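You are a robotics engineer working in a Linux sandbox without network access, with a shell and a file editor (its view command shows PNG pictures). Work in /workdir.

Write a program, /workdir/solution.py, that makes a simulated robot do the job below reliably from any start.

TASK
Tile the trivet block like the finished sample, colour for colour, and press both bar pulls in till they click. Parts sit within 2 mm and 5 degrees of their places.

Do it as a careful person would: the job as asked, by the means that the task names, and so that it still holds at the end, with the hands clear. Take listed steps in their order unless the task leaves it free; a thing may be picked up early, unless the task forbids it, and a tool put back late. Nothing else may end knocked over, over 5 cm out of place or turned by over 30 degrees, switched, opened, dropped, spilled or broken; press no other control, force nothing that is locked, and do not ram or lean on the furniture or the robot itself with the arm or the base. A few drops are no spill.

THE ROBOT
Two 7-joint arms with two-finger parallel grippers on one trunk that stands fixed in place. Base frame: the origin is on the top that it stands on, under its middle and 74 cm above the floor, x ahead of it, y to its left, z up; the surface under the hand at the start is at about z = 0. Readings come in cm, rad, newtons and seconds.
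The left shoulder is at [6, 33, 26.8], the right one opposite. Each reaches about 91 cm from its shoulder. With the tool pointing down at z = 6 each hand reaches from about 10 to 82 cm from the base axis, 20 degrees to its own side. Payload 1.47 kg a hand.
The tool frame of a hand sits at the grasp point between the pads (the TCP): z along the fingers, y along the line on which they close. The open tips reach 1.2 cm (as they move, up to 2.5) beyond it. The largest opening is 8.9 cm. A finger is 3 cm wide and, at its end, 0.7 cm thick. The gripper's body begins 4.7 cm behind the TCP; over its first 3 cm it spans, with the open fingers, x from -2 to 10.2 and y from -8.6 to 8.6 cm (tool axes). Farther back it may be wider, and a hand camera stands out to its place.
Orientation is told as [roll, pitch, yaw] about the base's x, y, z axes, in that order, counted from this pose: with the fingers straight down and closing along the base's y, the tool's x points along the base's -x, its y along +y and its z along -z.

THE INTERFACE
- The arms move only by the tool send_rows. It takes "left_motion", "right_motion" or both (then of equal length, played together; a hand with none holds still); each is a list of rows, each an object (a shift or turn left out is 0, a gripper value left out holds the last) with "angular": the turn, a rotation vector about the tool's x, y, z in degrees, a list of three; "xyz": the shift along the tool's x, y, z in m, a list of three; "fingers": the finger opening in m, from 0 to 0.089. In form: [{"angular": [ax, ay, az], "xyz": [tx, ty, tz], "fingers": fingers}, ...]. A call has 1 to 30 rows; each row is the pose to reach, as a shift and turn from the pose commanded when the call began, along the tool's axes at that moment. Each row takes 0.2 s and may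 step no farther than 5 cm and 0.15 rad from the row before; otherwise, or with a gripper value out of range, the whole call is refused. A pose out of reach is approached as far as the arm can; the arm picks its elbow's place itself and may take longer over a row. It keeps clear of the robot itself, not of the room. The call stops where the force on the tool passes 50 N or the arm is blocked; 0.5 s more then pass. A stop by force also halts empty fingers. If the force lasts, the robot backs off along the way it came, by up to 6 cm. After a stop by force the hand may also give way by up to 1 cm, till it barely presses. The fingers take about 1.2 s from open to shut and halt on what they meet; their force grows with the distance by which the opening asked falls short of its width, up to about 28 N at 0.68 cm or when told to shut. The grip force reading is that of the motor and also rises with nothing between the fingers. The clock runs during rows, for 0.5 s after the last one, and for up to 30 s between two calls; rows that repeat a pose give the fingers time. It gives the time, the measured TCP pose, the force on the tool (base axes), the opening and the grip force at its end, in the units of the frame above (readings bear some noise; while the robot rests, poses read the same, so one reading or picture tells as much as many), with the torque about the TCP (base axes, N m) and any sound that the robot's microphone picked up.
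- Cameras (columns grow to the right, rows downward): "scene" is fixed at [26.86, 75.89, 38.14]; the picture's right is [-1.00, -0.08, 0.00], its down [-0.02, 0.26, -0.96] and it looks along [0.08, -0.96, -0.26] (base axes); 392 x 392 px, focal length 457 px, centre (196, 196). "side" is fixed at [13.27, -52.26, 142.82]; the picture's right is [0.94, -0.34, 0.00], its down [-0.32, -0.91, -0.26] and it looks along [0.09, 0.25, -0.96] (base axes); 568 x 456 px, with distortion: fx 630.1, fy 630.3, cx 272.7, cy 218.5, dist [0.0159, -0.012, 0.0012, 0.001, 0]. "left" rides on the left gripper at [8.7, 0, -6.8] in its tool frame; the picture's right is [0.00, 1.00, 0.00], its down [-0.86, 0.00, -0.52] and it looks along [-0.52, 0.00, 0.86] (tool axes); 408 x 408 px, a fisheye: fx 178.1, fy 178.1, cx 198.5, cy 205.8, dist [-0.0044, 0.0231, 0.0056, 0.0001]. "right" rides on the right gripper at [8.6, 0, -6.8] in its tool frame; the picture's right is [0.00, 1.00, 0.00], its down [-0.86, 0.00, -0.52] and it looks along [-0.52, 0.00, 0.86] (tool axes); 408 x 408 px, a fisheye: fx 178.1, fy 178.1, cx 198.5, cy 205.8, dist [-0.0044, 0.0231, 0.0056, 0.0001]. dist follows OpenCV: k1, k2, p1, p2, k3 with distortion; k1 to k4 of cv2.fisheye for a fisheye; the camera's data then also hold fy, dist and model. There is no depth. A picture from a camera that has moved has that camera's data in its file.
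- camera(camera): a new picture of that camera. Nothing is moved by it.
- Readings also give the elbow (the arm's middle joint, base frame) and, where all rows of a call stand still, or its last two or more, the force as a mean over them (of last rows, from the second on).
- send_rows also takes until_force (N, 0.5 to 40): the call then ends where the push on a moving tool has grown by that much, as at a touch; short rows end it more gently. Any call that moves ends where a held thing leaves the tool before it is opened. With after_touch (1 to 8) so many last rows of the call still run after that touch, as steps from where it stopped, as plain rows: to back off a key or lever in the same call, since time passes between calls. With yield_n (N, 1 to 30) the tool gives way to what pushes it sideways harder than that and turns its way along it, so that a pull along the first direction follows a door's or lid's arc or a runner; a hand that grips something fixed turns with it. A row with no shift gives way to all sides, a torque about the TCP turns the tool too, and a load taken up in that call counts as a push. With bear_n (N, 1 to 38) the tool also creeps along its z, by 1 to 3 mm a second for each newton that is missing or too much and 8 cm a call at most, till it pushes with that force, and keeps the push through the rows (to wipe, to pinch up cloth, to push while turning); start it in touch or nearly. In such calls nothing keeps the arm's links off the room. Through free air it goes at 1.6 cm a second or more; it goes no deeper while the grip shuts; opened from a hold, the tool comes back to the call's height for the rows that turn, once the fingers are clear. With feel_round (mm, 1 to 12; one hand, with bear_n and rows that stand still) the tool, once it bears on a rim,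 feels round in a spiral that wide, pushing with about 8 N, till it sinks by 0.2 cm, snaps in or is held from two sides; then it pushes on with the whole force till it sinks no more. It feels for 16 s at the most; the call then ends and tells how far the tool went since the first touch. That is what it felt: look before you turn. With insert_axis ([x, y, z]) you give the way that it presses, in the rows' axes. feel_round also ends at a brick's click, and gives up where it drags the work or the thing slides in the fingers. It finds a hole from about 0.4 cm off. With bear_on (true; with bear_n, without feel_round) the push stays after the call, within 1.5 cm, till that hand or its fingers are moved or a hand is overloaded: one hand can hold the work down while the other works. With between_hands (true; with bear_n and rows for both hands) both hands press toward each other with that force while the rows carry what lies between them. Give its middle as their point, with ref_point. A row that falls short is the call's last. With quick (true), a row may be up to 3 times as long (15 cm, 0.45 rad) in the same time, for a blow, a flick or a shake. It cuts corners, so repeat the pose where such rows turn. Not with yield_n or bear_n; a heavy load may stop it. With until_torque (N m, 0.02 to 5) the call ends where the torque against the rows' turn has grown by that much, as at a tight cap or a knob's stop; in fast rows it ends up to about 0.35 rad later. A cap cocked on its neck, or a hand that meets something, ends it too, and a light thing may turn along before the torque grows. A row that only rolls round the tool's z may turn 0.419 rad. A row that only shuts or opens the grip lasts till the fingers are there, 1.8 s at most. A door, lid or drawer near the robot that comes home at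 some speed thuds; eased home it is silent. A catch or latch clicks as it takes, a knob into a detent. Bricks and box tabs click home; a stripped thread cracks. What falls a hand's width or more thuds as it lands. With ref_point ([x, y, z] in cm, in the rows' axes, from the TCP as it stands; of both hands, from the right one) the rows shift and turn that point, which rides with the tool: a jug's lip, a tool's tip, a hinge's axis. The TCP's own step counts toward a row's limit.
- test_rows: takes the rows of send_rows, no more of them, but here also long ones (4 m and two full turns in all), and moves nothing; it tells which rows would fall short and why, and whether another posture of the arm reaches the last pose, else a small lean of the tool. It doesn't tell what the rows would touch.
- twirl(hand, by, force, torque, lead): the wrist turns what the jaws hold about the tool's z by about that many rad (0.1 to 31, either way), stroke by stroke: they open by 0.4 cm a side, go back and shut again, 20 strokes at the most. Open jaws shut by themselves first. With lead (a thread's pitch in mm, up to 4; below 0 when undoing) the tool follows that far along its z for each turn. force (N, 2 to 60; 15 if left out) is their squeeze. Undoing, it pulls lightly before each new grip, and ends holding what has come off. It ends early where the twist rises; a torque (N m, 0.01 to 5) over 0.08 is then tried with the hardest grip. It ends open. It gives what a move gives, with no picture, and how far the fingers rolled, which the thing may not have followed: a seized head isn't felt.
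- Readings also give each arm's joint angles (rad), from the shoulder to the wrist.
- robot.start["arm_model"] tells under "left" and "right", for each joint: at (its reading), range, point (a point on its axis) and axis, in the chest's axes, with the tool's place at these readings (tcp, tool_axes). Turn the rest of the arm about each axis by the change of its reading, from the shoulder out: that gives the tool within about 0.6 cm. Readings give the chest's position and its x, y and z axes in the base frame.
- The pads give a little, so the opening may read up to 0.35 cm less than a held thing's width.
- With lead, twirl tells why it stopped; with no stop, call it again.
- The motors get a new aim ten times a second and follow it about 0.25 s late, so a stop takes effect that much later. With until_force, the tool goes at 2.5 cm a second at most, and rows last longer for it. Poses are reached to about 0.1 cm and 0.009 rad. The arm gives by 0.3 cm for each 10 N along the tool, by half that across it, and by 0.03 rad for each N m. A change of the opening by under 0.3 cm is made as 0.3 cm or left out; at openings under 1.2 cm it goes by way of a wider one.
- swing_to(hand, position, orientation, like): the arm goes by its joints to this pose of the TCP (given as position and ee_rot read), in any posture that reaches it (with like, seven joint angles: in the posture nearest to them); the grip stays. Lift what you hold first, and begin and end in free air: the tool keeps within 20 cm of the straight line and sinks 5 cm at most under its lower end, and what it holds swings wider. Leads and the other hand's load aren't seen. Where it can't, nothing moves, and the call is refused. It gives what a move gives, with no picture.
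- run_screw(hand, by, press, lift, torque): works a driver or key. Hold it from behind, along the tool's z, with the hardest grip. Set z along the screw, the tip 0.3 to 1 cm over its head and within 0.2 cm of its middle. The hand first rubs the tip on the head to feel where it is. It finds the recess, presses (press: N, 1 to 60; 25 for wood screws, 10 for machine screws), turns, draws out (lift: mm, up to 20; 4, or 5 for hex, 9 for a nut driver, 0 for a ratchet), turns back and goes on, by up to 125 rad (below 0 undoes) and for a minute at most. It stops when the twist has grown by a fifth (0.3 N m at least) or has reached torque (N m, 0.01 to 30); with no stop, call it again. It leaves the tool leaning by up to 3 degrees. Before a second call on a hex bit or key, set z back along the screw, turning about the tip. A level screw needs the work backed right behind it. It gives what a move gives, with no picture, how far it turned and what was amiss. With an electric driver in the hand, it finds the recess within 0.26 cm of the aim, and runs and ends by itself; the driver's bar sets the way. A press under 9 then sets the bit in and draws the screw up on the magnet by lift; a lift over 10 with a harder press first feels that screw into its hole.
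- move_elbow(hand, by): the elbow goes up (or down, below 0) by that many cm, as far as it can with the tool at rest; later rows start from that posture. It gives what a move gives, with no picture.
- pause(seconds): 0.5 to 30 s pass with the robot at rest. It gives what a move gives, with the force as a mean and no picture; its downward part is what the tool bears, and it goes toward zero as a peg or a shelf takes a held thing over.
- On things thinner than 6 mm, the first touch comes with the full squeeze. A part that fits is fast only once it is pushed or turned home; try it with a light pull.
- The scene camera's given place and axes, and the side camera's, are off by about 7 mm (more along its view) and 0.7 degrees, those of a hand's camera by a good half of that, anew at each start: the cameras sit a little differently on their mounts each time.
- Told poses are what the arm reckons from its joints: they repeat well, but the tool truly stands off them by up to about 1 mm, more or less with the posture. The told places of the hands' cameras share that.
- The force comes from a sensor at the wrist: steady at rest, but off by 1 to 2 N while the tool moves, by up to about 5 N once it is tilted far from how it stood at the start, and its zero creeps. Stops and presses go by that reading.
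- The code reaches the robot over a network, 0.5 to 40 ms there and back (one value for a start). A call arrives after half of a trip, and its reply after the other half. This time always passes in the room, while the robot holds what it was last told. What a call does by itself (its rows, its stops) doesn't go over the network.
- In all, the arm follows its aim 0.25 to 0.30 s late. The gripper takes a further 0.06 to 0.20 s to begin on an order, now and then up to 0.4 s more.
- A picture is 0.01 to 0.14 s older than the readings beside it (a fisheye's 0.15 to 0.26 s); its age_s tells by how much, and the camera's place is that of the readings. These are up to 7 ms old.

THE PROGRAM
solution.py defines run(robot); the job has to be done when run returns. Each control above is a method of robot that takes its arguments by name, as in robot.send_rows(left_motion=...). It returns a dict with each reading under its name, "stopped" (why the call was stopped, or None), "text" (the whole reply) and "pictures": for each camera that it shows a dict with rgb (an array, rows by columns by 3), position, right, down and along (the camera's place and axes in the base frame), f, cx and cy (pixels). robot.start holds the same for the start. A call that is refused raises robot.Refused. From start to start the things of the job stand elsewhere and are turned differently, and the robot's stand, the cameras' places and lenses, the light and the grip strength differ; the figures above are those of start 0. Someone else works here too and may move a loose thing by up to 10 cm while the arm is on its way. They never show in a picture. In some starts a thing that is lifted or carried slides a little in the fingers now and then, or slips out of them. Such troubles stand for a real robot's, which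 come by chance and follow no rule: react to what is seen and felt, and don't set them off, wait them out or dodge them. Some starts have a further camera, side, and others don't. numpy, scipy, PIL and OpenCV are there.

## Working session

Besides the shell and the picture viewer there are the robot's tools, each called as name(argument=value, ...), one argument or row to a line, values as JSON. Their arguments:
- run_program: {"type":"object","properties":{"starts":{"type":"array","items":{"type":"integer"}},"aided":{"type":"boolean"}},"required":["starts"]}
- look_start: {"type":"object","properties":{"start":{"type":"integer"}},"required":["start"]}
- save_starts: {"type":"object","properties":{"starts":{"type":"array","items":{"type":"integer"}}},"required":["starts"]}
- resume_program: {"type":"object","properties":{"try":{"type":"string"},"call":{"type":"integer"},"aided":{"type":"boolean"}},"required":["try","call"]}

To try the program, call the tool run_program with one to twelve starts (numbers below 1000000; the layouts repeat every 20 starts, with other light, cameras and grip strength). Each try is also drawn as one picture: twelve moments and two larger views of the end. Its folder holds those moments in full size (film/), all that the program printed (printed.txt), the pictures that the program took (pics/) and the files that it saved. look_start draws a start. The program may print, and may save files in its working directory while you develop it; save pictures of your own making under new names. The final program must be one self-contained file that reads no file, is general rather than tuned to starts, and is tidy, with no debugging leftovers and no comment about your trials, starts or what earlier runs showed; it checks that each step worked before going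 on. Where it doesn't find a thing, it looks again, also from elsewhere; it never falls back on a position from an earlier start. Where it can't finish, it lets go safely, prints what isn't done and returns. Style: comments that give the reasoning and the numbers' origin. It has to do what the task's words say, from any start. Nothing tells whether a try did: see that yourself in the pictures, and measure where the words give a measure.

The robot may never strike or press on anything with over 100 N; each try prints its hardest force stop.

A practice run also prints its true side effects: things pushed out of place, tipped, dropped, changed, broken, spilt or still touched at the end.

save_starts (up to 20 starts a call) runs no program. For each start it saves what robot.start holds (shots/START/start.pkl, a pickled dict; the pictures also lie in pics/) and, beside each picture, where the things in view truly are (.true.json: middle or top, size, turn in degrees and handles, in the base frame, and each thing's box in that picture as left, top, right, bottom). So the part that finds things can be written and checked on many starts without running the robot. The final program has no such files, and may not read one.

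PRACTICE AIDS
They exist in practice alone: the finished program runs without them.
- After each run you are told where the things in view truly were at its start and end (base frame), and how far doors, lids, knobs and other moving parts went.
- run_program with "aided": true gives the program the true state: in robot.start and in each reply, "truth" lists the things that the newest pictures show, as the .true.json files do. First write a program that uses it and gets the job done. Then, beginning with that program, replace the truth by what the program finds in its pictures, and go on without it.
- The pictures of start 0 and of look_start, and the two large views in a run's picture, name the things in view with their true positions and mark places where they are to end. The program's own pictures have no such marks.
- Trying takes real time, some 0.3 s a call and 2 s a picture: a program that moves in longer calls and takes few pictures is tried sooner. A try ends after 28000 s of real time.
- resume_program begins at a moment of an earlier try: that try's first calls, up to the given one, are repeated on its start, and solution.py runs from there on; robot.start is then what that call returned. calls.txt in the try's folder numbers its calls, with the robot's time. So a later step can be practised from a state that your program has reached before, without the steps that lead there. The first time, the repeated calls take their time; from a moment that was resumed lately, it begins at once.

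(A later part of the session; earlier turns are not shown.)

```bash
cd /workdir && cat src/g_tiles.py
```

```text
# ---------------------------------------------------------------- finding a stray tile

def spot(bench, tile, shots):
    """The likeliest place of a stray tile in shots from a few sides: (score, pose, shape).

    One shot gives the direction to it; its height and lean come from all together.
    A tile in plain view scores about 0.9, an empty pocket of its size below 0.5."""
    flat, on_edge = TileShape(tile.length), TileShape(tile.length, TILE_HEIGHT, TILE_WIDTH)
    # It may lie flat, lean on something or stand on its edge; each is another rectangle from above.
    postures = [(flat, 0), (flat, 35), (flat, 60), (on_edge, 0)]
    sizes = [(tile.length * math.cos(math.radians(lean)) + TILE_HEIGHT * math.sin(math.radians(lean)), shape.width)
             for shape, lean in postures]
    guesses = [[] for _ in postures]
    for shot, level in product(shots, np.linspace(bench.mat + TILE_HEIGHT, bench.height(2 * TILE_HEIGHT), 4)):
        for score, k, pose in find_rectangles([shot], shot.eye.at_height(level).p, 13, sizes, most=6):
            colour = shot.colour(pose, *sizes[k])
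            if colour is not None and colour_distance(colour, tile.colour) < 2 * SAME_GLAZE:
                guesses[k].append((score, pose))
    best = (0.0, None, None)
    for (shape, lean), some in zip(postures, guesses):
        for (_, guess), pitch in product(sorted(some, key=lambda hit: -hit[0])[:16], {lean, -lean}):
            start = guess * frame(pitch=pitch) * frame(z=TILE_HEIGHT / 2 if lean else 0)
            pose, support = fit(shape, start, shots, (0.5, 0.5, 1, 12, 12, 5), (7, 5, 3.5, 2.5, 1.5), within=0.8)
            colour = dullest(shot.colour(pose, tile.length, shape.width) for shot in shots)
            if len(support) == 4 and colour is not None and is_free(bench, tile, pose * frame(z=-shape.height / 2)):
                shares = list(support.values())
                score = (np.mean(shares) + min(shares)) / 2 - 0.35 * colour_distance(colour, tile.colour)
                if score > best[0]:
                    best = (score, pose, shape)
    return best


def is_free(bench, tile, middle):
    """Whether a tile's middle could be here: over the table, and in neither the block nor another tile."""
    point = middle.p[None]
    solids = [(frame(z=0.25) * bench.block, *BLOCK[:2]), *(other.footprint() for other in bench.tiles(tile))]
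    higher = [solid for solid in solids if solid[0].p[2] > middle.p[2]]
    return middle.p[2] > bench.mat - MAT_HEIGHT and clearance(point, higher) > 0


def settle(bench, tile, pose, shape):
    """Note where a tile was found.  Height is seen better than lean: at the mat's height it lies flat."""
    level = bench.mat + shape.height
    tile.pose = pose.levelled().at_height(level) if abs(pose.p[2] - level) < 0.25 else pose
    tile.shape, tile.astray = shape, False


def look_round(bench, tile, x, y):
    """Look for a stray tile round a point of the block's frame.  Loose tiles there may have been knocked too."""
    shots = bench.looks([bench.over_block(x + dx, y + dy, 10) for dx, dy in ((-5, 0), (2, 4), (2, -4))])
    if len(shots) < 2:
        return 0.0, None, None
    for other in bench.tiles(tile):
        if other.pose.p[2] < bench.height(0) and apart(other.pose, bench.block * frame(x, y)) < 9:
            pose, support = fit(other.shape, other.pose, shots, (0.3, 0.3, 0, 0, 0, 3))
            if well_seen(support, 4, 0.3, 0.6):
                other.pose = pose
            else:
                score, pose, shape = spot(bench, other, shots)
                if score > 0.7:    # else it may just lie under the stray one
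                    settle(bench, other, pose, shape)
    return spot(bench, tile, shots)


def search(bench, tile):
    tile.astray = True
    found = bench.search(tile.pose, lambda x, y: look_round(bench, tile, x, y))
    if not found:
        raise GiveUp("a tile was lost")
    settle(bench, tile, *found)


# ---------------------------------------------------------------- laying the tiles

GRIP_DEPTH = 0.45    # fingertips under a tile's top: they stay just over the ribs


def finger_points(tips, opening):
    """Points in both fingers, whose backs widen upward by about 0.3 cm for each cm."""
    points = []
    for side, rise in product((-1, 1), np.arange(0, 5, 0.8)):
        thickness = FINGER[1] + 0.3 * rise
        points.append(area(tips * frame(0, side * (opening + thickness) / 2, rise), FINGER[0], thickness))
    return np.array(points)


class Tiler:
    """Takes each tile to its pocket."""

    def __init__(self, bench):
        self.bench, self.arm = bench, bench.arm
        self.held = None    # the tile's pose in the hand

    def lay(self, pocket, may_wait=False):
        """Lay a pocket's tile; False if it is hemmed in and waits till its neighbours are gone.

        Each round brings the tile a step nearer; after a setback the next one begins with a search."""
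        bench, tile = self.bench, pocket.tile
        for attempt in range(10):
            try:
                if self.arm.holding:
                    self.set_aside(tile)
                if attempt % 4 == 3:
                    self.arm.swing_home()    # the posture may be what keeps it from working
                if tile.astray or not self.sight(tile):
                    search(bench, tile)
                if apart(tile.pose, bench.block * pocket.place) < 1.2 and not tile.on_edge and self.seat(pocket):
                    return True
                grip = self.plan_grip(tile, attempt)
                if grip is None and may_wait and self.lies_flat(tile):
                    return False
                if grip is None:
                    self.shove_clear(tile)
                elif self.pick(tile, *grip):
                    self.place(tile, pocket)
                    if self.seat(pocket):
                        return True
                    raise Setback("it does not sit in its pocket")
            except Setback as setback:
                print(f"{pocket}: {setback}")
                tile.astray = True
                if isinstance(setback, Slipped):
                    tile.pose = self.arm.pose
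        raise GiveUp(f"{pocket} could not be laid")

    # ---- taking a tile up

    def lies_flat(self, tile):
        return abs(tile.pose.p[2] - self.bench.mat - TILE_HEIGHT) < 0.1

    def sight(self, tile):
        """Look straight down on a tile, where no side face blurs its outline.  False if it is not there."""
        pose = handy(tile.pose.levelled(), 90 if tile.units == 1 else 180)
        shot = self.bench.look_from(camera_over(pose.p, self.bench.height(CARRY), pose.yaw), 3.8)
        seen, support = fit(tile.shape, pose, [shot], (0.3, 0.3, 0, 0, 0, 3), (5, 2.5, 1.5))
        if well_seen(support):
            tile.pose = seen
        return well_seen(support)

    def plan_grip(self, tile, attempt):
        """Where the fingers have room beside a tile: (hand pose, opening, width), or None.

        Best is the middle of its long sides; its ends and a narrower opening
        come second.  Later attempts try other places along it."""
        wanted = (0, 0, 0, 0.25, -0.25)[attempt % 5]
        best = (math.inf, None)
        for turn, width, length in ((0, tile.shape.width, tile.length), (90, tile.length, tile.shape.width)):
            for play, share in product((1.6, 0.8), np.linspace(-0.5, 0.5, 11)):
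                face = tile.pose * frame(yaw=turn) * frame(share * length)
                tips = handy(face.levelled()) * frame(z=-GRIP_DEPTH)
                room = self.bench.room(finger_points(tips, width + play), tile)
                cost = (abs(share - wanted) + (width > tile.shape.width) + angle_between(tips, self.bench.block) / 900
                        - 0.5 * play - min(room, 0.5))
                if width + play <= WIDE and room > 0.15 and cost < best[0] and (turn == 0 or tile.pose.tilt < 30):
                    best = (cost, (leaned(tips) * frame(z=tip_reach(width)), width + play, width))
        return best[1]

    def pick(self, tile, hand, opening, width):
        """Grip a tile.  True if it is held level and by its long sides, so that it can be laid."""
        arm = self.arm
        flat = self.lies_flat(tile) and hand.tilt < 1
        over = hand * frame(z=1.2 if flat else 3.0)
        self.bench.go(over, opening)
        arm.trim(over, 0.12)
        # Where its height is less sure, the fingers go deeper if they can.
        arm.touch(hand * frame(z=0 if flat else -0.4), force=4.0, step=0.3)
        if arm.pose.p[2] > hand.p[2] + 0.25:
            raise Setback("the fingers did not get down beside it")
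        held = arm.pose.inverse() * tile.pose
        if not arm.grip(width):
            arm.fingers(opening)
            raise Setback("the fingers did not shut on it")
        by_ends = width > tile.shape.width
        self.held = frame(held.p[0], 0, held.p[2], 90 if by_ends else 0)    # the pads centre and square it
        return flat and not by_ends

    def shove(self, start, end):
        """Push sideways with the shut fingertips, which go from one pose to the other."""
        arm = self.arm
        start, end = start * frame(z=TIP), end * frame(z=TIP)
        self.bench.go(start * frame(z=1.5), 0.0)
        if not arm.touch(start, force=4.0, step=0.3):
            arm.touch(end, force=4.0, step=0.2)
        arm.move(arm.pose * frame(z=1.5))

    def shove_clear(self, tile):
        """Push a hemmed-in tile along its length, the way that has more room."""
        pose, push = handy(tile.pose.levelled()) * frame(z=-GRIP_DEPTH), 3.0
        behind = (tile.length + FINGER[0]) / 2

        def room(way):
            fingers = finger_points(pose * frame(-way * (behind + 0.5)), 0.0)
            ahead = area(pose * frame(way * (tile.length + push) / 2), push, TILE_WIDTH - 0.4)
            return min(self.bench.room(fingers, tile), self.bench.room(ahead, tile))

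        way = max((-1, 1), key=room)
        self.shove(pose * frame(-way * (behind + 0.5)), pose * frame(way * (push - behind)))
        tile.astray = True

    # ---- putting it down

    def set_aside(self, tile):
        """Put the held tile flat on a free place of the mat, to be gripped afresh."""
        bench, arm = self.bench, self.arm

        def merit(place):
            room = bench.room(area(frame(z=-TILE_HEIGHT) * place, tile.length + 2, TILE_WIDTH), tile)
            return min(room, 6.0 if tile.on_edge else 3.0) - 0.01 * apart(place, arm.pose)

        place = max(bench.spare_places, key=merit)
        hand = handy(place * frame(yaw=-self.held.yaw)) * frame(*-self.held.p)
        bench.go(hand.at_height(bench.height(CARRY + 2)), step=2.5)    # a leaning tile hangs lower
        arm.touch(hand * frame(z=-0.5), step=0.4)
        top = arm.pose * self.held
        tile.pose, tile.astray = top.at_height(place.p[2]), False
        self.let_go()
        if tile.on_edge:
            # A push at its upper edge tips it over.
            top = handy(top) * frame(z=-GRIP_DEPTH)
            self.shove(top * frame(0, -1.8), top * frame(0, 0.6))
            tile.astray = True

    def measure_held(self, tile, shot):
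        """Where the tile is in the fingers now, or None.  It can only slide along the pads."""
        best = (1.0, None)    # one end has to be seen in full, or both by half
        most = round((tile.length / 2 + 1) / 0.25)
        for slide in sorted(0.25 * np.arange(-most, most + 1), key=abs):
            pose, support = fit(tile.shape, shot.hand * self.held * frame(slide), [shot],
                                (0.2, 0.05, 0.1, 0, 2, 0), (3, 1.5))
            score = support.get(0, 0) + support.get(1, 0) - 0.3 * min(abs(slide), 1.5)
            if score >= best[0]:
                best = (score, shot.hand.inverse() * pose)
            if slide == 0 and score > 1.5:
                break
        return best[1]

    def place(self, tile, pocket):
        """Carry a tile to its pocket, lower it by touch and let go."""
        bench, arm = self.bench, self.arm
        # It travels along the middle row, which is laid first: if it slips there, it is easy to take up again.
        entry = np.clip(bench.block.local(arm.pose.p)[0], -BLOCK[0] / 2, BLOCK[0] / 2)
        via = [bench.block * frame(x) for x in (entry, pocket.place.p[0])]
        hover = frame(z=TILE_HEIGHT + 0.45)    # its underside 0.45 cm over its neighbours
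        bench.go(hover * bench.block * pocket.place * self.held.inverse(), step=2.5, via=via)
        shot = arm.look()
        seen = self.measure_held(tile, shot)
        if seen is None or seen.tilt > 5:
            raise Setback("it does not lie straight in the fingers")
        half = tile.length / 2 + 0.2
        shot.hide((shot.hand * seen)(corners((-half, half), (-1.3, 1.3), (0, -1.1))))
        block = bench.check_block(shot)
        if block is None:
            bench.find_block_again()
            raise Setback("the block was not where it had been")
        # This look and the one before the grip are both good to 0.1 cm: take the mean, unless it has slid.
        slide = seen.p[0] - self.held.p[0]
        self.held = self.held * frame(slide if abs(slide) > 0.2 else slide / 2)
        hand = block * pocket.place * self.held.inverse()
        arm.trim(hover * hand)
        arm.touch(frame(z=-0.4) * hand)
        tile.pose = bench.block * pocket.place
        self.let_go()

    def let_go(self):
        arm = self.arm
        arm.fingers(min(arm.opening + 0.8, WIDE))
        arm.move(frame(z=1.5) * arm.pose)

    def seat(self, pocket):
        """Feel whether a tile is down in its pocket, and square it up if not."""
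        bench = self.bench
        place = bench.block * pocket.place
        for squared in (False, True):
            if apart(self.arm.pose, place) > 1.5:
                bench.go(place.at_height(bench.height(CARRY)))
            # With one edge on a rib, it stands 0.25 cm proud even under the fingertips.
            if abs(bench.feel_height(place, 1.2)) < 0.13:
                pocket.tile.pose, pocket.filled = place, True
                return True
            if not squared:
                self.square_up(place, pocket.tile.length)
        return False

    def square_up(self, place, length):
        """Sweep in from all four sides, just over the laid tiles: what stands proud slides off the ribs."""
        arm = self.arm
        skim = place * frame(z=0.1)
        arm.move(skim * frame(z=TIP + 1.5), opening=4.4)
        if not arm.touch(skim * frame(z=TIP), force=4.0, step=0.3):
            arm.fingers(TILE_WIDTH + 0.1)
            arm.fingers(TILE_WIDTH + 1.0)
        flush = (length + FINGER[0]) / 2 + 0.05
        for way in (-1, 1):
            self.shove(skim * frame(way * (flush + 1.3)), skim * frame(way * flush))
```

```bash
cd /workdir && cat dev/shim.py dev/notes.py dev/x3.py dev/x2.py dev/ed.py; cat pl.sh lg.sh; ls runs | tail -50
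```

```text
# ======== development shim (not part of the program) ========
import pickle as _pk, builtins as _bi, traceback as _tb, time as _time
np.set_printoptions(precision=2, suppress=True, linewidth=200)
_LOG, _OUT, _ST = [], open('dbg.txt', 'w'), {'t': 0, 'truth': None, 'arm': None, 'tag': ''}
def dbg(*a):
    _bi.print('%6.1f' % _ST['t'], *[('%.2f' % x if isinstance(x, (float, np.floating)) else '(%s y%.1f t%.1f)' % (x.p, x.yaw, x.tilt) if isinstance(x, Pose) else {k: np.round(v, 2).tolist() for k, v in x.items()} if isinstance(x, dict) else x) for x in a], file=_OUT, flush=True)
def print(*a):
    dbg('PRINT', *a)
def truth_near(p, units=None):
    N = {1: 'square tile', 2: 'short tile', 3: 'medium tile', 4: 'long tile'}
    T = [t for t in _ST['truth'] or [] if 'tile' in t['name'] and (units is None or t['name'] == N[units])]
    return min(T, key=lambda t: np.linalg.norm(np.array(t['centre']) + [0, 0, .5] - p)) if T else None
def terr(pose, units):
    t = truth_near(pose.p, units)
    return 'err %s dyaw %.1f tilt %s' % (pose.p - np.array(t['centre']) - [0, 0, .5], (pose.yaw - t['yaw'] + 45) % 90 - 45, t['tilt']) if t else ''
class _Proxy:
    def __init__(s, r): s._r = r; s.start = r.start; s.Refused = r.Refused; s.n = 0; _ST['truth'] = r.start.get('truth')
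    def __getattr__(s, k):
        def f(**kw):
            r = getattr(s._r, k)(**kw); s.n += 1; _ST['n'] = s.n
            _ST['t'] = r.get('t', _ST['t']); _ST['truth'] = r.get('truth', _ST['truth'])
            if 'right_force' in r: _ST['f'] = r['right_force']
            heard = [l for l in r['text'].split('\n') if 'heard' in l]
            if kw.get('feel_round'): dbg('   FEEL', [l for l in r['text'].split('\n') if 'left_' not in l and 'right_' not in l and 'chest' not in l])
            if heard: dbg('   HEARD', heard, repr(r.get('heard')))
            if r.get('stopped') and 'changed by as much' not in r['stopped']: dbg('   STOPPED', r['stopped'][:160])
            return r
        return f
_look = Arm.look
def _look2(self):
    reply = self.robot.camera(camera=self.side); pic = dict(reply['pictures'][self.side])
    pic.update(p=self.pose.p.copy(), R=self.pose.R @ TURN_OVER, opening=self.opening, mount=self.mount.copy(), t=_ST['t'], call=_ST['n'],
               tag='/'.join(f.name for f in _tb.extract_stack()[:-1] if f.name in {**Bench.__dict__, **Tiler.__dict__, **PullFitter.__dict__, 'search': 0} and f.name not in ('look_from', 'looks')), reply={'truth': reply.get('truth')})
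    if _ST.get('job') and _ST['job'].block: pic['block'] = (_ST['job'].block.p, _ST['job'].block.R)
    if _ST.get('tile'):
        b = _ST['job']; pic['rack'] = (b.rack.p, b.rack.R); pic['tiles'] = [(p.units, p.tile.pose.p, p.tile.pose.R, p.tile.colour, p.filled, p.tile is _ST['tile'], p.row, p.first) for p in b.pockets]
    _LOG.append(pic)
    shot = Shot(reply['pictures'][self.side], self.pose, self.opening, self.mount); shot.index = len(_LOG) - 1
    return shot
Arm.look = _look2
def after(cls, name, note):
    old = getattr(cls, name)
    def new(self, *a, **k):
        try: r = old(self, *a, **k)
        except (Setback, GiveUp) as e:
            dbg('  ', name, 'raised', repr(e), *([_ST['hand'].inverse() * self.arm.pose, _ST['f']] if name == 'pick' and 'hand' in _ST else [])); raise
        note(self, r, *a, **k); return r
    setattr(cls, name, new)
def before(cls, name, note):
    old = getattr(cls, name)
    def new(self, *a, **k):
        note(self, *a, **k); return old(self, *a, **k)
    setattr(cls, name, new)
_run = run
before(Bench, '__init__', lambda s, r: _ST.update(job=s))
def run(robot):
    t0 = _time.process_time()
    try: (globals().get('experiment') or _run)(_Proxy(robot))
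    except Exception:
        dbg(_tb.format_exc()); _bi.print(_tb.format_exc()[-700:])
    finally:
        dbg('END calls', _ST.get('n'), 'pics', len(_LOG), 'cpu', _time.process_time() - t0)
        _pk.dump(_LOG, open('log.pkl', 'wb'))
after(Bench, 'calibrate', lambda s, r: dbg('block', s.block, s.arm.mount * [1, 1, 1, 57, 57, 57], [int(p.units) for p in s.pockets], [(t['centre'], t['yaw']) for t in _ST['truth'] or [] if 'block' in t['name']]))
after(Bench, 'find_rack', lambda s, r: dbg('rack', s.block.inverse() * s.rack))
def _mc(s):
    if any(p.tile is None for p in s.pockets): return None
    tint = np.median([p.tile.colour - p.colour for p in s.pockets], 0)
    return np.array([colour_distance(p.colour + tint, p.tile.colour) for p in s.pockets])
after(Bench, 'match', lambda s, r, tiles: dbg('match', r, len(tiles), _mc(s)))
before(Tiler, 'lay', lambda s, p, **k: (_ST.update(tile=p.tile), dbg('---', str(p), np.exp(p.colour).round(), np.exp(p.tile.colour).round(), p.tile.pose, 'call', _ST['n'])))
after(Tiler, 'sight', lambda s, r, t: dbg('   sight', r, len(_LOG) - 1, t.pose, terr(t.pose, t.units)))
_search, _look_round, _settle = search, look_round, settle
def search(b, t):
    _search(b, t); dbg('   SEARCH', len(_LOG) - 1, b.block.inverse() * t.pose, 'EDGE' * t.on_edge, terr(t.pose, t.units))
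def look_round(b, t, x, y):
    r = _look_round(b, t, x, y)
    if r[0] < 0.7: dbg('     round', len(_LOG) - 1, x, y, r[0], r[1] and b.block.inverse() * r[1])
    return r
def settle(b, t, pose, shape):
    if t is not _ST['tile']: dbg('     NEIGHBOUR', t.units, b.block.inverse() * t.pose, '->', b.block.inverse() * pose, terr(pose, t.units))
    _settle(b, t, pose, shape)
before(Tiler, 'pick', lambda s, t, h, o, w: _ST.update(hand=h))
after(Tiler, 'plan_grip', lambda s, r, t, a: r is None and dbg('   NO GRIP'))
after(Tiler, 'pick', lambda s, r, t, *g: dbg('   pick', r, s.held, g[1], s.arm.opening, terr(s.arm.pose * s.held, t.units)))
after(Tiler, 'measure_held', lambda s, r, t, sh: dbg('   held', sh.index, r, terr(sh.hand * r, t.units) if r else '', 'prior', terr(sh.hand * s.held, t.units)))
after(Bench, 'check_block', lambda s, r, sh: dbg('   blockcheck', r and 2 * (r(s.block.local(sh.hand.p)) - sh.hand.p)[:2], r and 2 * (r.yaw - s.block.yaw)))
after(Bench, 'feel_height', lambda s, r, *a: dbg('   feel', r))
after(Bench, 'doubtful_pockets', lambda s, r: dbg('doubtful', [str(p) for p in r]))
before(Tiler, 'let_go', lambda s: dbg('   let_go', s.arm.pose, 'over block', s.arm.pose.p[2] - s.bench.block.p[2], _ST['f']))
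before(Tiler, 'set_aside', lambda s, t: dbg('   SET ASIDE'))
before(Tiler, 'square_up', lambda s, *a: dbg('   SQUARE UP'))
before(Arm, 'swing_home', lambda s: dbg('   MEND', s.pose, s.elbow))
after(Arm, 'swing_home', lambda s, r: dbg('   MENDED', s.pose, s.elbow))
before(PullFitter, 'fit', lambda s: dbg('--- pull', s.slot, 'call', _ST['n']))
after(PullFitter, 'pick', lambda s, r: r or dbg('   NOT IN RACK', len(_LOG) - 1))
after(PullFitter, 'grip', lambda s, r, p, t: dbg('   bar held' if r and abs(s.held.tilt) < 1 else '   GRIP', r, s.held, s.held.angles, s.arm.opening, s.bench.block.inverse() * t))
after(PullFitter, 'look_round', lambda s, r, x, y: dbg('   PULL AT', len(_LOG) - 1, r[0], r[1] and s.bench.block.local(r[1].p), r[1] and -(s.bench.block.inverse() * r[1]).R[:, 2]))
after(PullFitter, 'lay_down', lambda s, r: dbg('   LAID', s.arm.pose, s.arm.pose.angles))
after(PullFitter, 'insert', lambda s, r: dbg('   inserted', s.held))
_send = Arm.send
def _send2(self, poses, opening=None, **o):
    _send(self, poses, opening, **o)
    if 'bear_n' in o: dbg('   bear', o, self.pose, _ST['f'])
    elif 'until_force' in o and self.holding and self.holding < 2: dbg('   bar touch', self.pose, self.pose.p[2] - _ST['job'].block.p[2] - BAR_HOME - 1.5 * (self.pose.tilt < 45))
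Arm.send = _send2

# injected pull drops; the tiles are laid first unless resumed or SKIP
_RNG = None
_send3 = Arm.send
def _send4(self, poses, opening=None, **o):
    if _ST.get('drop') and self.holding and len(poses) > 6 and not o:
        _ST['drop'] = False
        k = int(_RNG.integers(1, len(poses) - 2)); rows = []
        for i, pose in enumerate(poses[:k + 3]):
            step = self.pose.inverse() * pose
            rows.append({"xyz": (TURN_OVER @ step.p / 100).tolist(), "angular": (TURN_OVER @ Rotation.from_matrix(step.R).as_rotvec(degrees=True)).tolist()})
            if i >= k: rows[-1]['fingers'] = 0.03
        self.holding = None; self.note(self.robot.send_rows(right_motion=rows))
        dbg('   INJECT drop at', _ST['job'].block.local(self.pose.p), k, len(poses))
        raise Slipped('injected')
    return _send3(self, poses, opening, **o)
Arm.send = _send4
def experiment(robot):
    global _RNG
    _RNG = np.random.default_rng(int(np.asarray(robot.start['pictures']['right']['rgb']).sum()) + SEED)
    bench = Bench(robot); left = Arm(robot, 'left'); left.follow(frame(30, 42, max(left.pose.p[2], 30)))
    survey(bench); _ST['tile'] = bench.pockets[0].tile
    lay_tiles(bench)
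    which = _RNG.choice(WHICH)
    try:
        while bench.racked:
            f = PullFitter(bench); _ST['drop'] = which in (0, f.slot)
            f.fit()
    except GiveUp as e: dbg('GIVEUP', e)
    withdraw(bench); report(bench)
SEED, WHICH = 0, (-1, 1)
# injected troubles: drops along the carry, and tiles put down close to other things
_RNG = None
_send3 = Arm.send
def _send4(self, poses, opening=None, **o):
    if _ST.get('drop') and self.holding and len(poses) > 6:
        _ST['drop'] = False
        k = int(_RNG.integers(1, len(poses) - 2)); rows = []
        for i, pose in enumerate(poses[:k + 2]):
            step = self.pose.inverse() * pose
            rows.append({"xyz": (TURN_OVER @ step.p / 100).tolist(), "angular": (TURN_OVER @ Rotation.from_matrix(step.R).as_rotvec(degrees=True)).tolist()})
            if i >= k: rows[-1]['fingers'] = 0.04
        self.holding = None; self.note(self.robot.send_rows(right_motion=rows))
        dbg('   INJECT drop at', _ST['job'].block.local(self.pose.p))
        raise Slipped('injected')
    return _send3(self, poses, opening, **o)
Arm.send = _send4
_place = Tiler.place
def _place2(self, tile, pocket):
    b = self.bench
    if not getattr(tile, 'troubled', False):
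        tile.troubled = True; u = _RNG.random()
        if u < MIX[0]: _ST['drop'] = True
        elif u < MIX[1]:
            for _ in range(3000):
                r, a = _RNG.uniform(1, 10), _RNG.uniform(0, 6.28)
                spot = frame(r * np.cos(a), r * np.sin(a)) * tile.pose * frame(yaw=_RNG.choice([0, _RNG.uniform(-40, 40)]))
                x, y, _ = b.block.local(spot.p)
                room = b.room(area(spot * frame(z=-.9), tile.length, 2.2), tile)
                if abs(x) < 37 and -6 < y < 15 and 0.15 < room < 1.3 and b.room(area(spot * frame(z=-.9), 3, 5), tile) > -1.2 and clearance(area(spot, 3.2, 6), [(b.block, 30, 16), (b.rack, 30.2, 2.4)]) > 0:
                    hand = frame(z=.55) * handy(spot * frame(yaw=-self.held.yaw)) * frame(*-self.held.p)
                    b.go(hand); self.let_go(); dbg('   INJECT moved to', b.block.inverse() * spot, 'room', room)
                    raise Setback('injected move')
    return _place(self, tile, pocket)
Tiler.place = _place2
MIX = (0.7, 1.0)
def experiment(robot):
    global _RNG
    _RNG = np.random.default_rng(int(np.asarray(robot.start['pictures']['right']['rgb']).sum()) + SEED)
    bench = Bench(robot); left = Arm(robot, 'left'); left.follow(frame(30, 42, max(left.pose.p[2], 30)))
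    survey(bench); tiler = Tiler(bench)
    if _RNG.random() < 2:
        bench.go(frame(22.3, -42.6, 13.9, -90)); bench.arm.follow(frame(24, -39.8, 13.9, -90), frame(18.3, -39.8, 13.9, -90)); dbg('stuck?', bench.arm.pose, bench.arm.elbow)
        bench.go(frame(22.3, -28.5, 9.6, -90)); dbg('free', bench.arm.pose, bench.arm.elbow)
    order = sorted(bench.pockets, key=lambda pocket: (pocket.row % 2, pocket.row))
    for pocket in [pocket for pocket in order if not tiler.lay(pocket, may_wait=True)]: tiler.lay(pocket)
    bench.doubtful_pockets()
    fitter = PullFitter(bench)
    for end in (-1, 1): fitter.fit(end)
SEED = 0
def sub(p,a,b):
    p='/workdir/'+p; s=open(p).read(); assert s.count(a)==1,(p,s.count(a),a); open(p,'w').write(s.replace(a,b))
def between(p,a,b,new):
    p='/workdir/'+p; s=open(p).read(); i=s.index(a); j=s.index(b,i) if b else len(s); open(p,'w').write(s[:i]+new+s[j:])
#!/bin/bash
# pl.sh run: the pull phase of each log
r=$1; shift; [ $# -eq 0 ] && set -- $(ls runs | grep "^${r}_" | sed 's/.*start//')
for s in "$@"; do echo "== $s"; sed -n '/--- pull/,$p' runs/${r}_start$s/dbg.txt | grep -v "${V:-blockcheck \[\|bar held\|   feel \|   bear {'bear_n': [123][0-9]\|END}" | sed 's/  */ /g; s/ y0.0 t0.0//; s/All tiles.*/ALL DONE/' | cut -c1-${W:-170}; done
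#!/bin/bash
# lg.sh run starts...: the unusual lines of the logs
r=$1; shift
for s in "$@"; do echo "== $s"; grep -v '   sight True\|   pick True\|   held\|blockcheck \[\|let_go\|feel -*0.0[0-9]\|injected\|SET ASIDE\| rack \| block (\|   bar \|inserted\|   bear\|   bar touch\|HEARD\|feel 0.[12]\|--- pull\|doubtful \[\]' /workdir/runs/${r}_start$s/dbg.txt | sed 's/\[[ 0-9.]*\] \[[ 0-9.]*\] (.*) call/call/; s/the tile of //; s/  */ /g; s/units //; s/ y0.0 t0.0//' | awk '/--- row/{h=$0;next} {if(h!=""){print h;h=""} print}' | cut -c1-${W:-150}; done
013_start17
014_start100
014_start101
014_start103
014_start104
014_start105
014_start107
014_start108
014_start111
014_start112
014_start113
014_start115
014_start116
015_start1
015_start2
015_start3
015_start4
015_start5
015_start6
016_start0
017_start120
017_start122
017_start126
017_start129
017_start130
017_start134
017_start137
017_start138
017_start139
017_start147
018_start134
019_start134
019_start140
019_start141
019_start142
019_start143
019_start144
019_start145
019_start146
019_start148
019_start149
019_start150
019_start151
020_start143
020_start144
020_start145
020_start151
021_start145
022_start145
023_start151
```

```bash
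cd /workdir && W=190 ./pl.sh 020 151 | head -40; grep -n 'MEND' runs/020_start151/dbg.txt | head; cat dev/e11.py; cat runs/023_start151/dbg.txt | cut -c1-220 | head -30; grep -n 'swing\|elbow' runs/020_start151/calls.txt | head
```

```text
== 151
 473.5 --- pull -1 call 303
 491.2 bar touch ([27.21 -7.8 8.77] y-0.2 t0.4) 0.24
 493.5 inserted ([-0.02 -0. -1.55])
 509.6 HEARD ['heard: snap'] 'snap'
 533.8 --- pull 1 call 348
 546.2 INJECT drop at [11.21 5.61 9.45] 8 19
 546.2 insert raised Slipped('injected')
 546.2 PRINT a pull: injected
 548.9 NOT IN RACK 81
 556.5 PULL AT 85 0.68 [9.88 8.37 2.84] [ 0.32 -0.1 -0.94]
 564.5 PULL AT 89 0.68 [9.65 8.51 2.78] [ 0.2 -0.26 -0.94]
 573.1 GRIP True ([-0.06 -0. -2.06] y0.0 t19.4) [ 0. -19.05 -3.88] 1.20 ([9.65 8.51 2.33] y-40.9 t0.0)
 581.1 bar touch ([ 31.52 -46.82 7.35] y-145.8 t35.0) -1.18
 584.4 LAID ([ 30.57 -45.33 9.87] y-145.8 t35.0) [-145.82 -1.32 35.01]
 588.3 NOT IN RACK 90
 596.1 PULL AT 94 0.75 [26.95 3.38 -2.44] [0.89 0.45 0.04]
 607.2 GRIP True ([ 0.01 0. -2.01] y-0.0 t90.0) [ 0. 0. 90.] 1.20 ([26.95 3.38 -2.87] y-63.6 t0.0)
 616.0 insert raised Setback('the arm does not reach there')
 616.0 PRINT a pull: the arm does not reach there
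 621.9 insert raised Setback('the arm does not reach there')
 621.9 PRINT a pull: the arm does not reach there
 631.5 bar touch ([ 32.13 -47.69 3.62] y-149.9 t0.3) -4.91
 632.6 bar touch ([ 32.17 -47.81 3.43] y-150.0 t0.1) -5.10
 634.8 LAID ([ 32.1 -47.74 6.45] y-150.0 t0.2) [-150. 0.11 0.11]
 637.9 NOT IN RACK 95
 645.7 PULL AT 99 0.75 [27.01 4.96 -2.69] [0.86 0.5 0.1 ]
 655.4 GRIP True ([-0.02 0. -2.01] y-0.0 t90.0) [ 0. 0. 90.] 1.20 ([27.01 4.96 -2.87] y-60.2 t0.0)
 664.3 insert raised Setback('the arm does not reach there')
 664.3 PRINT a pull: the arm does not reach there
 670.4 insert raised Setback('the arm does not reach there')
 670.4 PRINT a pull: the arm does not reach there
 680.0 bar touch ([ 32.13 -47.78 3.68] y-150.2 t0.4) -4.85
 681.0 bar touch ([ 32.13 -47.74 3.47] y-150.2 t0.2) -5.06
 683.2 LAID ([ 32.03 -47.77 6.43] y-150.2 t0.2) [-150.23 -0.17 0.17]
 686.3 NOT IN RACK 100
 694.1 PULL AT 104 0.75 [26.97 4.95 -2.43] [0.86 0.5 0.05]
 704.0 GRIP True ([-0.04 0. -2.01] y-0.0 t90.0) [ 0. 0. 90.] 1.20 ([26.97 4.95 -2.87] y-59.9 t0.0)
 712.8 insert raised Setback('the arm does not reach there')
 712.8 PRINT a pull: the arm does not reach there
108: 395.3    MEND ([24.46 11.53  9.14] y-90.4 t0.2) [32.8, -29.89, 39.29]
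109: 400.7    MENDED ([ 35.78 -15.91  32.  ] y0.0 t0.2) [2.72, -42.79, 54.71]
149: 612.0    MEND ([ 28.5  -40.61  13.28] y-168.6 t49.5) [29.89, -35.61, 44.28]
150: 613.9    MENDED ([ 28.43 -40.45  20.1 ] y-168.6 t49.5) [24.1, -36.11, 50.18]
153: 618.2    MEND ([ 28.05 -39.41  19.18] y-169.6 t51.5) [24.6, -36.17, 49.9]
154: 619.8    MENDED ([ 28.01 -39.3   21.07] y-169.7 t51.4) [22.78, -36.18, 51.18]
163: 660.4    MEND ([ 29.16 -40.59  13.39] y-167.0 t49.5) [29.89, -35.61, 44.41]
164: 662.1    MENDED ([ 29.09 -40.39  18.93] y-167.0 t49.3) [25.31, -36.0, 49.19]
167: 666.5    MEND ([ 28.7  -39.37  18.14] y-168.0 t51.4) [25.69, -36.0, 48.9]
168: 668.2    MENDED ([ 28.61 -39.13  21.03] y-168.1 t51.0) [23.0, -36.0, 51.08]
def experiment(robot):
    arm = Arm(robot, 'right')
    def st(tag):
        r = robot.pause(seconds=0.5); dbg(tag, arm.pose.p, arm.pose.angles, arm.elbow, r['right_joint angles'], arm.stopped)
    st('start'); p0 = arm.pose
    for x, y, yaw in ((27.2, -35.7, -180), (29.2, -35.2, -180), (28.7, -35.5, -180)):
        for via in (0, 1):
            arm.follow(arm.pose.at_height(13.3), p0.at_height(13.3), rest=1); st('over')
            t = frame(x, y, 10.5, yaw, 0, -90)
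            route = [frame(x + 6, y - 12, 16, yaw, 0, -90)] * via + [t.at_height(13.3), t]
            arm.follow(*route, step=2.5, rest=2); st('%s %s via %d ok %s' % (x, y, via, arm.is_at(t, 0.6)))
 608.2 start [ 30.48 -47.67   3.44] [-153.72   -0.29    0.29] [24.8, -27.52, 49.2] [-2.59, -0.667, 1.766, 2.492, -2.133, -0.789, 1.072] None
 610.7 over [ 30.47 -47.69  13.34] [-153.72   -0.29    0.4 ] [21.69, -23.6, 50.3] [-2.316, -0.672, 1.393, 2.391, -2.363, -1.044, 1.253] None
 614.3 27.2 -35.7 via 0 ok False [ 28.63 -41.07  13.34] [-168.11   -0.4   -48.87] [30.0, -35.69, 44.3] [-3.056, -0.853, 2.039, 2.204, -2.33, -1.651, 1.276] None
 618.2 over [ 30.48 -47.64  13.29] [-153.9    -0.11    0.11] [20.79, -24.5, 51.22] [-2.313, -0.614, 1.414, 2.379, -2.409, -1.012, 1.309] None
 621.3 27.2 -35.7 via 1 ok False [ 31.52 -47.52  14.35] [-164.73   -0.23  -36.73] [30.41, -36.0, 43.59] [-3.061, -0.897, 1.929, 1.995, -2.325, -1.649, 1.29] None
 624.7 over [ 30.47 -47.66  13.31] [-153.38    0.29    0.4 ] [22.6, -22.9, 49.41] [-2.33, -0.728, 1.372, 2.407, -2.304, -1.082, 1.182] None
 628.2 29.2 -35.2 via 0 ok False [ 29.79 -40.68  13.33] [-168.11   -0.11  -48.93] [29.8, -35.59, 44.5] [-3.058, -0.84, 2.073, 2.18, -2.314, -1.649, 1.318] None
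 632.1 over [ 30.44 -47.69  13.26] [-153.78   -0.17    0.17] [20.0, -25.1, 51.89] [-2.3, -0.572, 1.424, 2.374, -2.449, -0.984, 1.351] None
 635.3 29.2 -35.2 via 1 ok False [ 32.39 -47.27  14.36] [-164.73   -0.11  -36.67] [30.39, -36.01, 43.71] [-3.061, -0.894, 1.95, 1.972, -2.318, -1.653, 1.319] None
 638.6 over [ 30.51 -47.73  13.34] [-153.61   -0.46    0.52] [22.21, -23.21, 49.78] [-2.323, -0.702, 1.388, 2.391, -2.34, -1.061, 1.229] None
 642.1 28.7 -35.5 via 0 ok False [ 29.43 -40.91  13.36] [-168.22    0.    -48.93] [29.91, -35.7, 44.41] [-3.056, -0.848, 2.056, 2.185, -2.318, -1.655, 1.3] None
 646.0 over [ 30.56 -47.63  13.27] [-153.67   -0.63    0.11] [20.49, -24.8, 51.49] [-2.309, -0.595, 1.428, 2.37, -2.435, -1.0, 1.337] None
 649.1 28.7 -35.5 via 1 ok False [ 32.12 -47.36  14.36] [-164.38   -0.29  -36.73] [30.39, -35.89, 43.58] [-3.06, -0.895, 1.943, 1.977, -2.321, -1.651, 1.309] None
 649.1 END calls 25 pics 0 cpu 0.09
245:245 400.7 s swing_to
400:400 613.9 s move_elbow
408:408 619.8 s move_elbow
435:435 662.1 s move_elbow
443:443 668.2 s move_elbow
470:470 710.7 s move_elbow
478:478 716.7 s move_elbow
504:504 757.9 s move_elbow
512:512 764.0 s move_elbow
539:539 806.1 s move_elbow
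```

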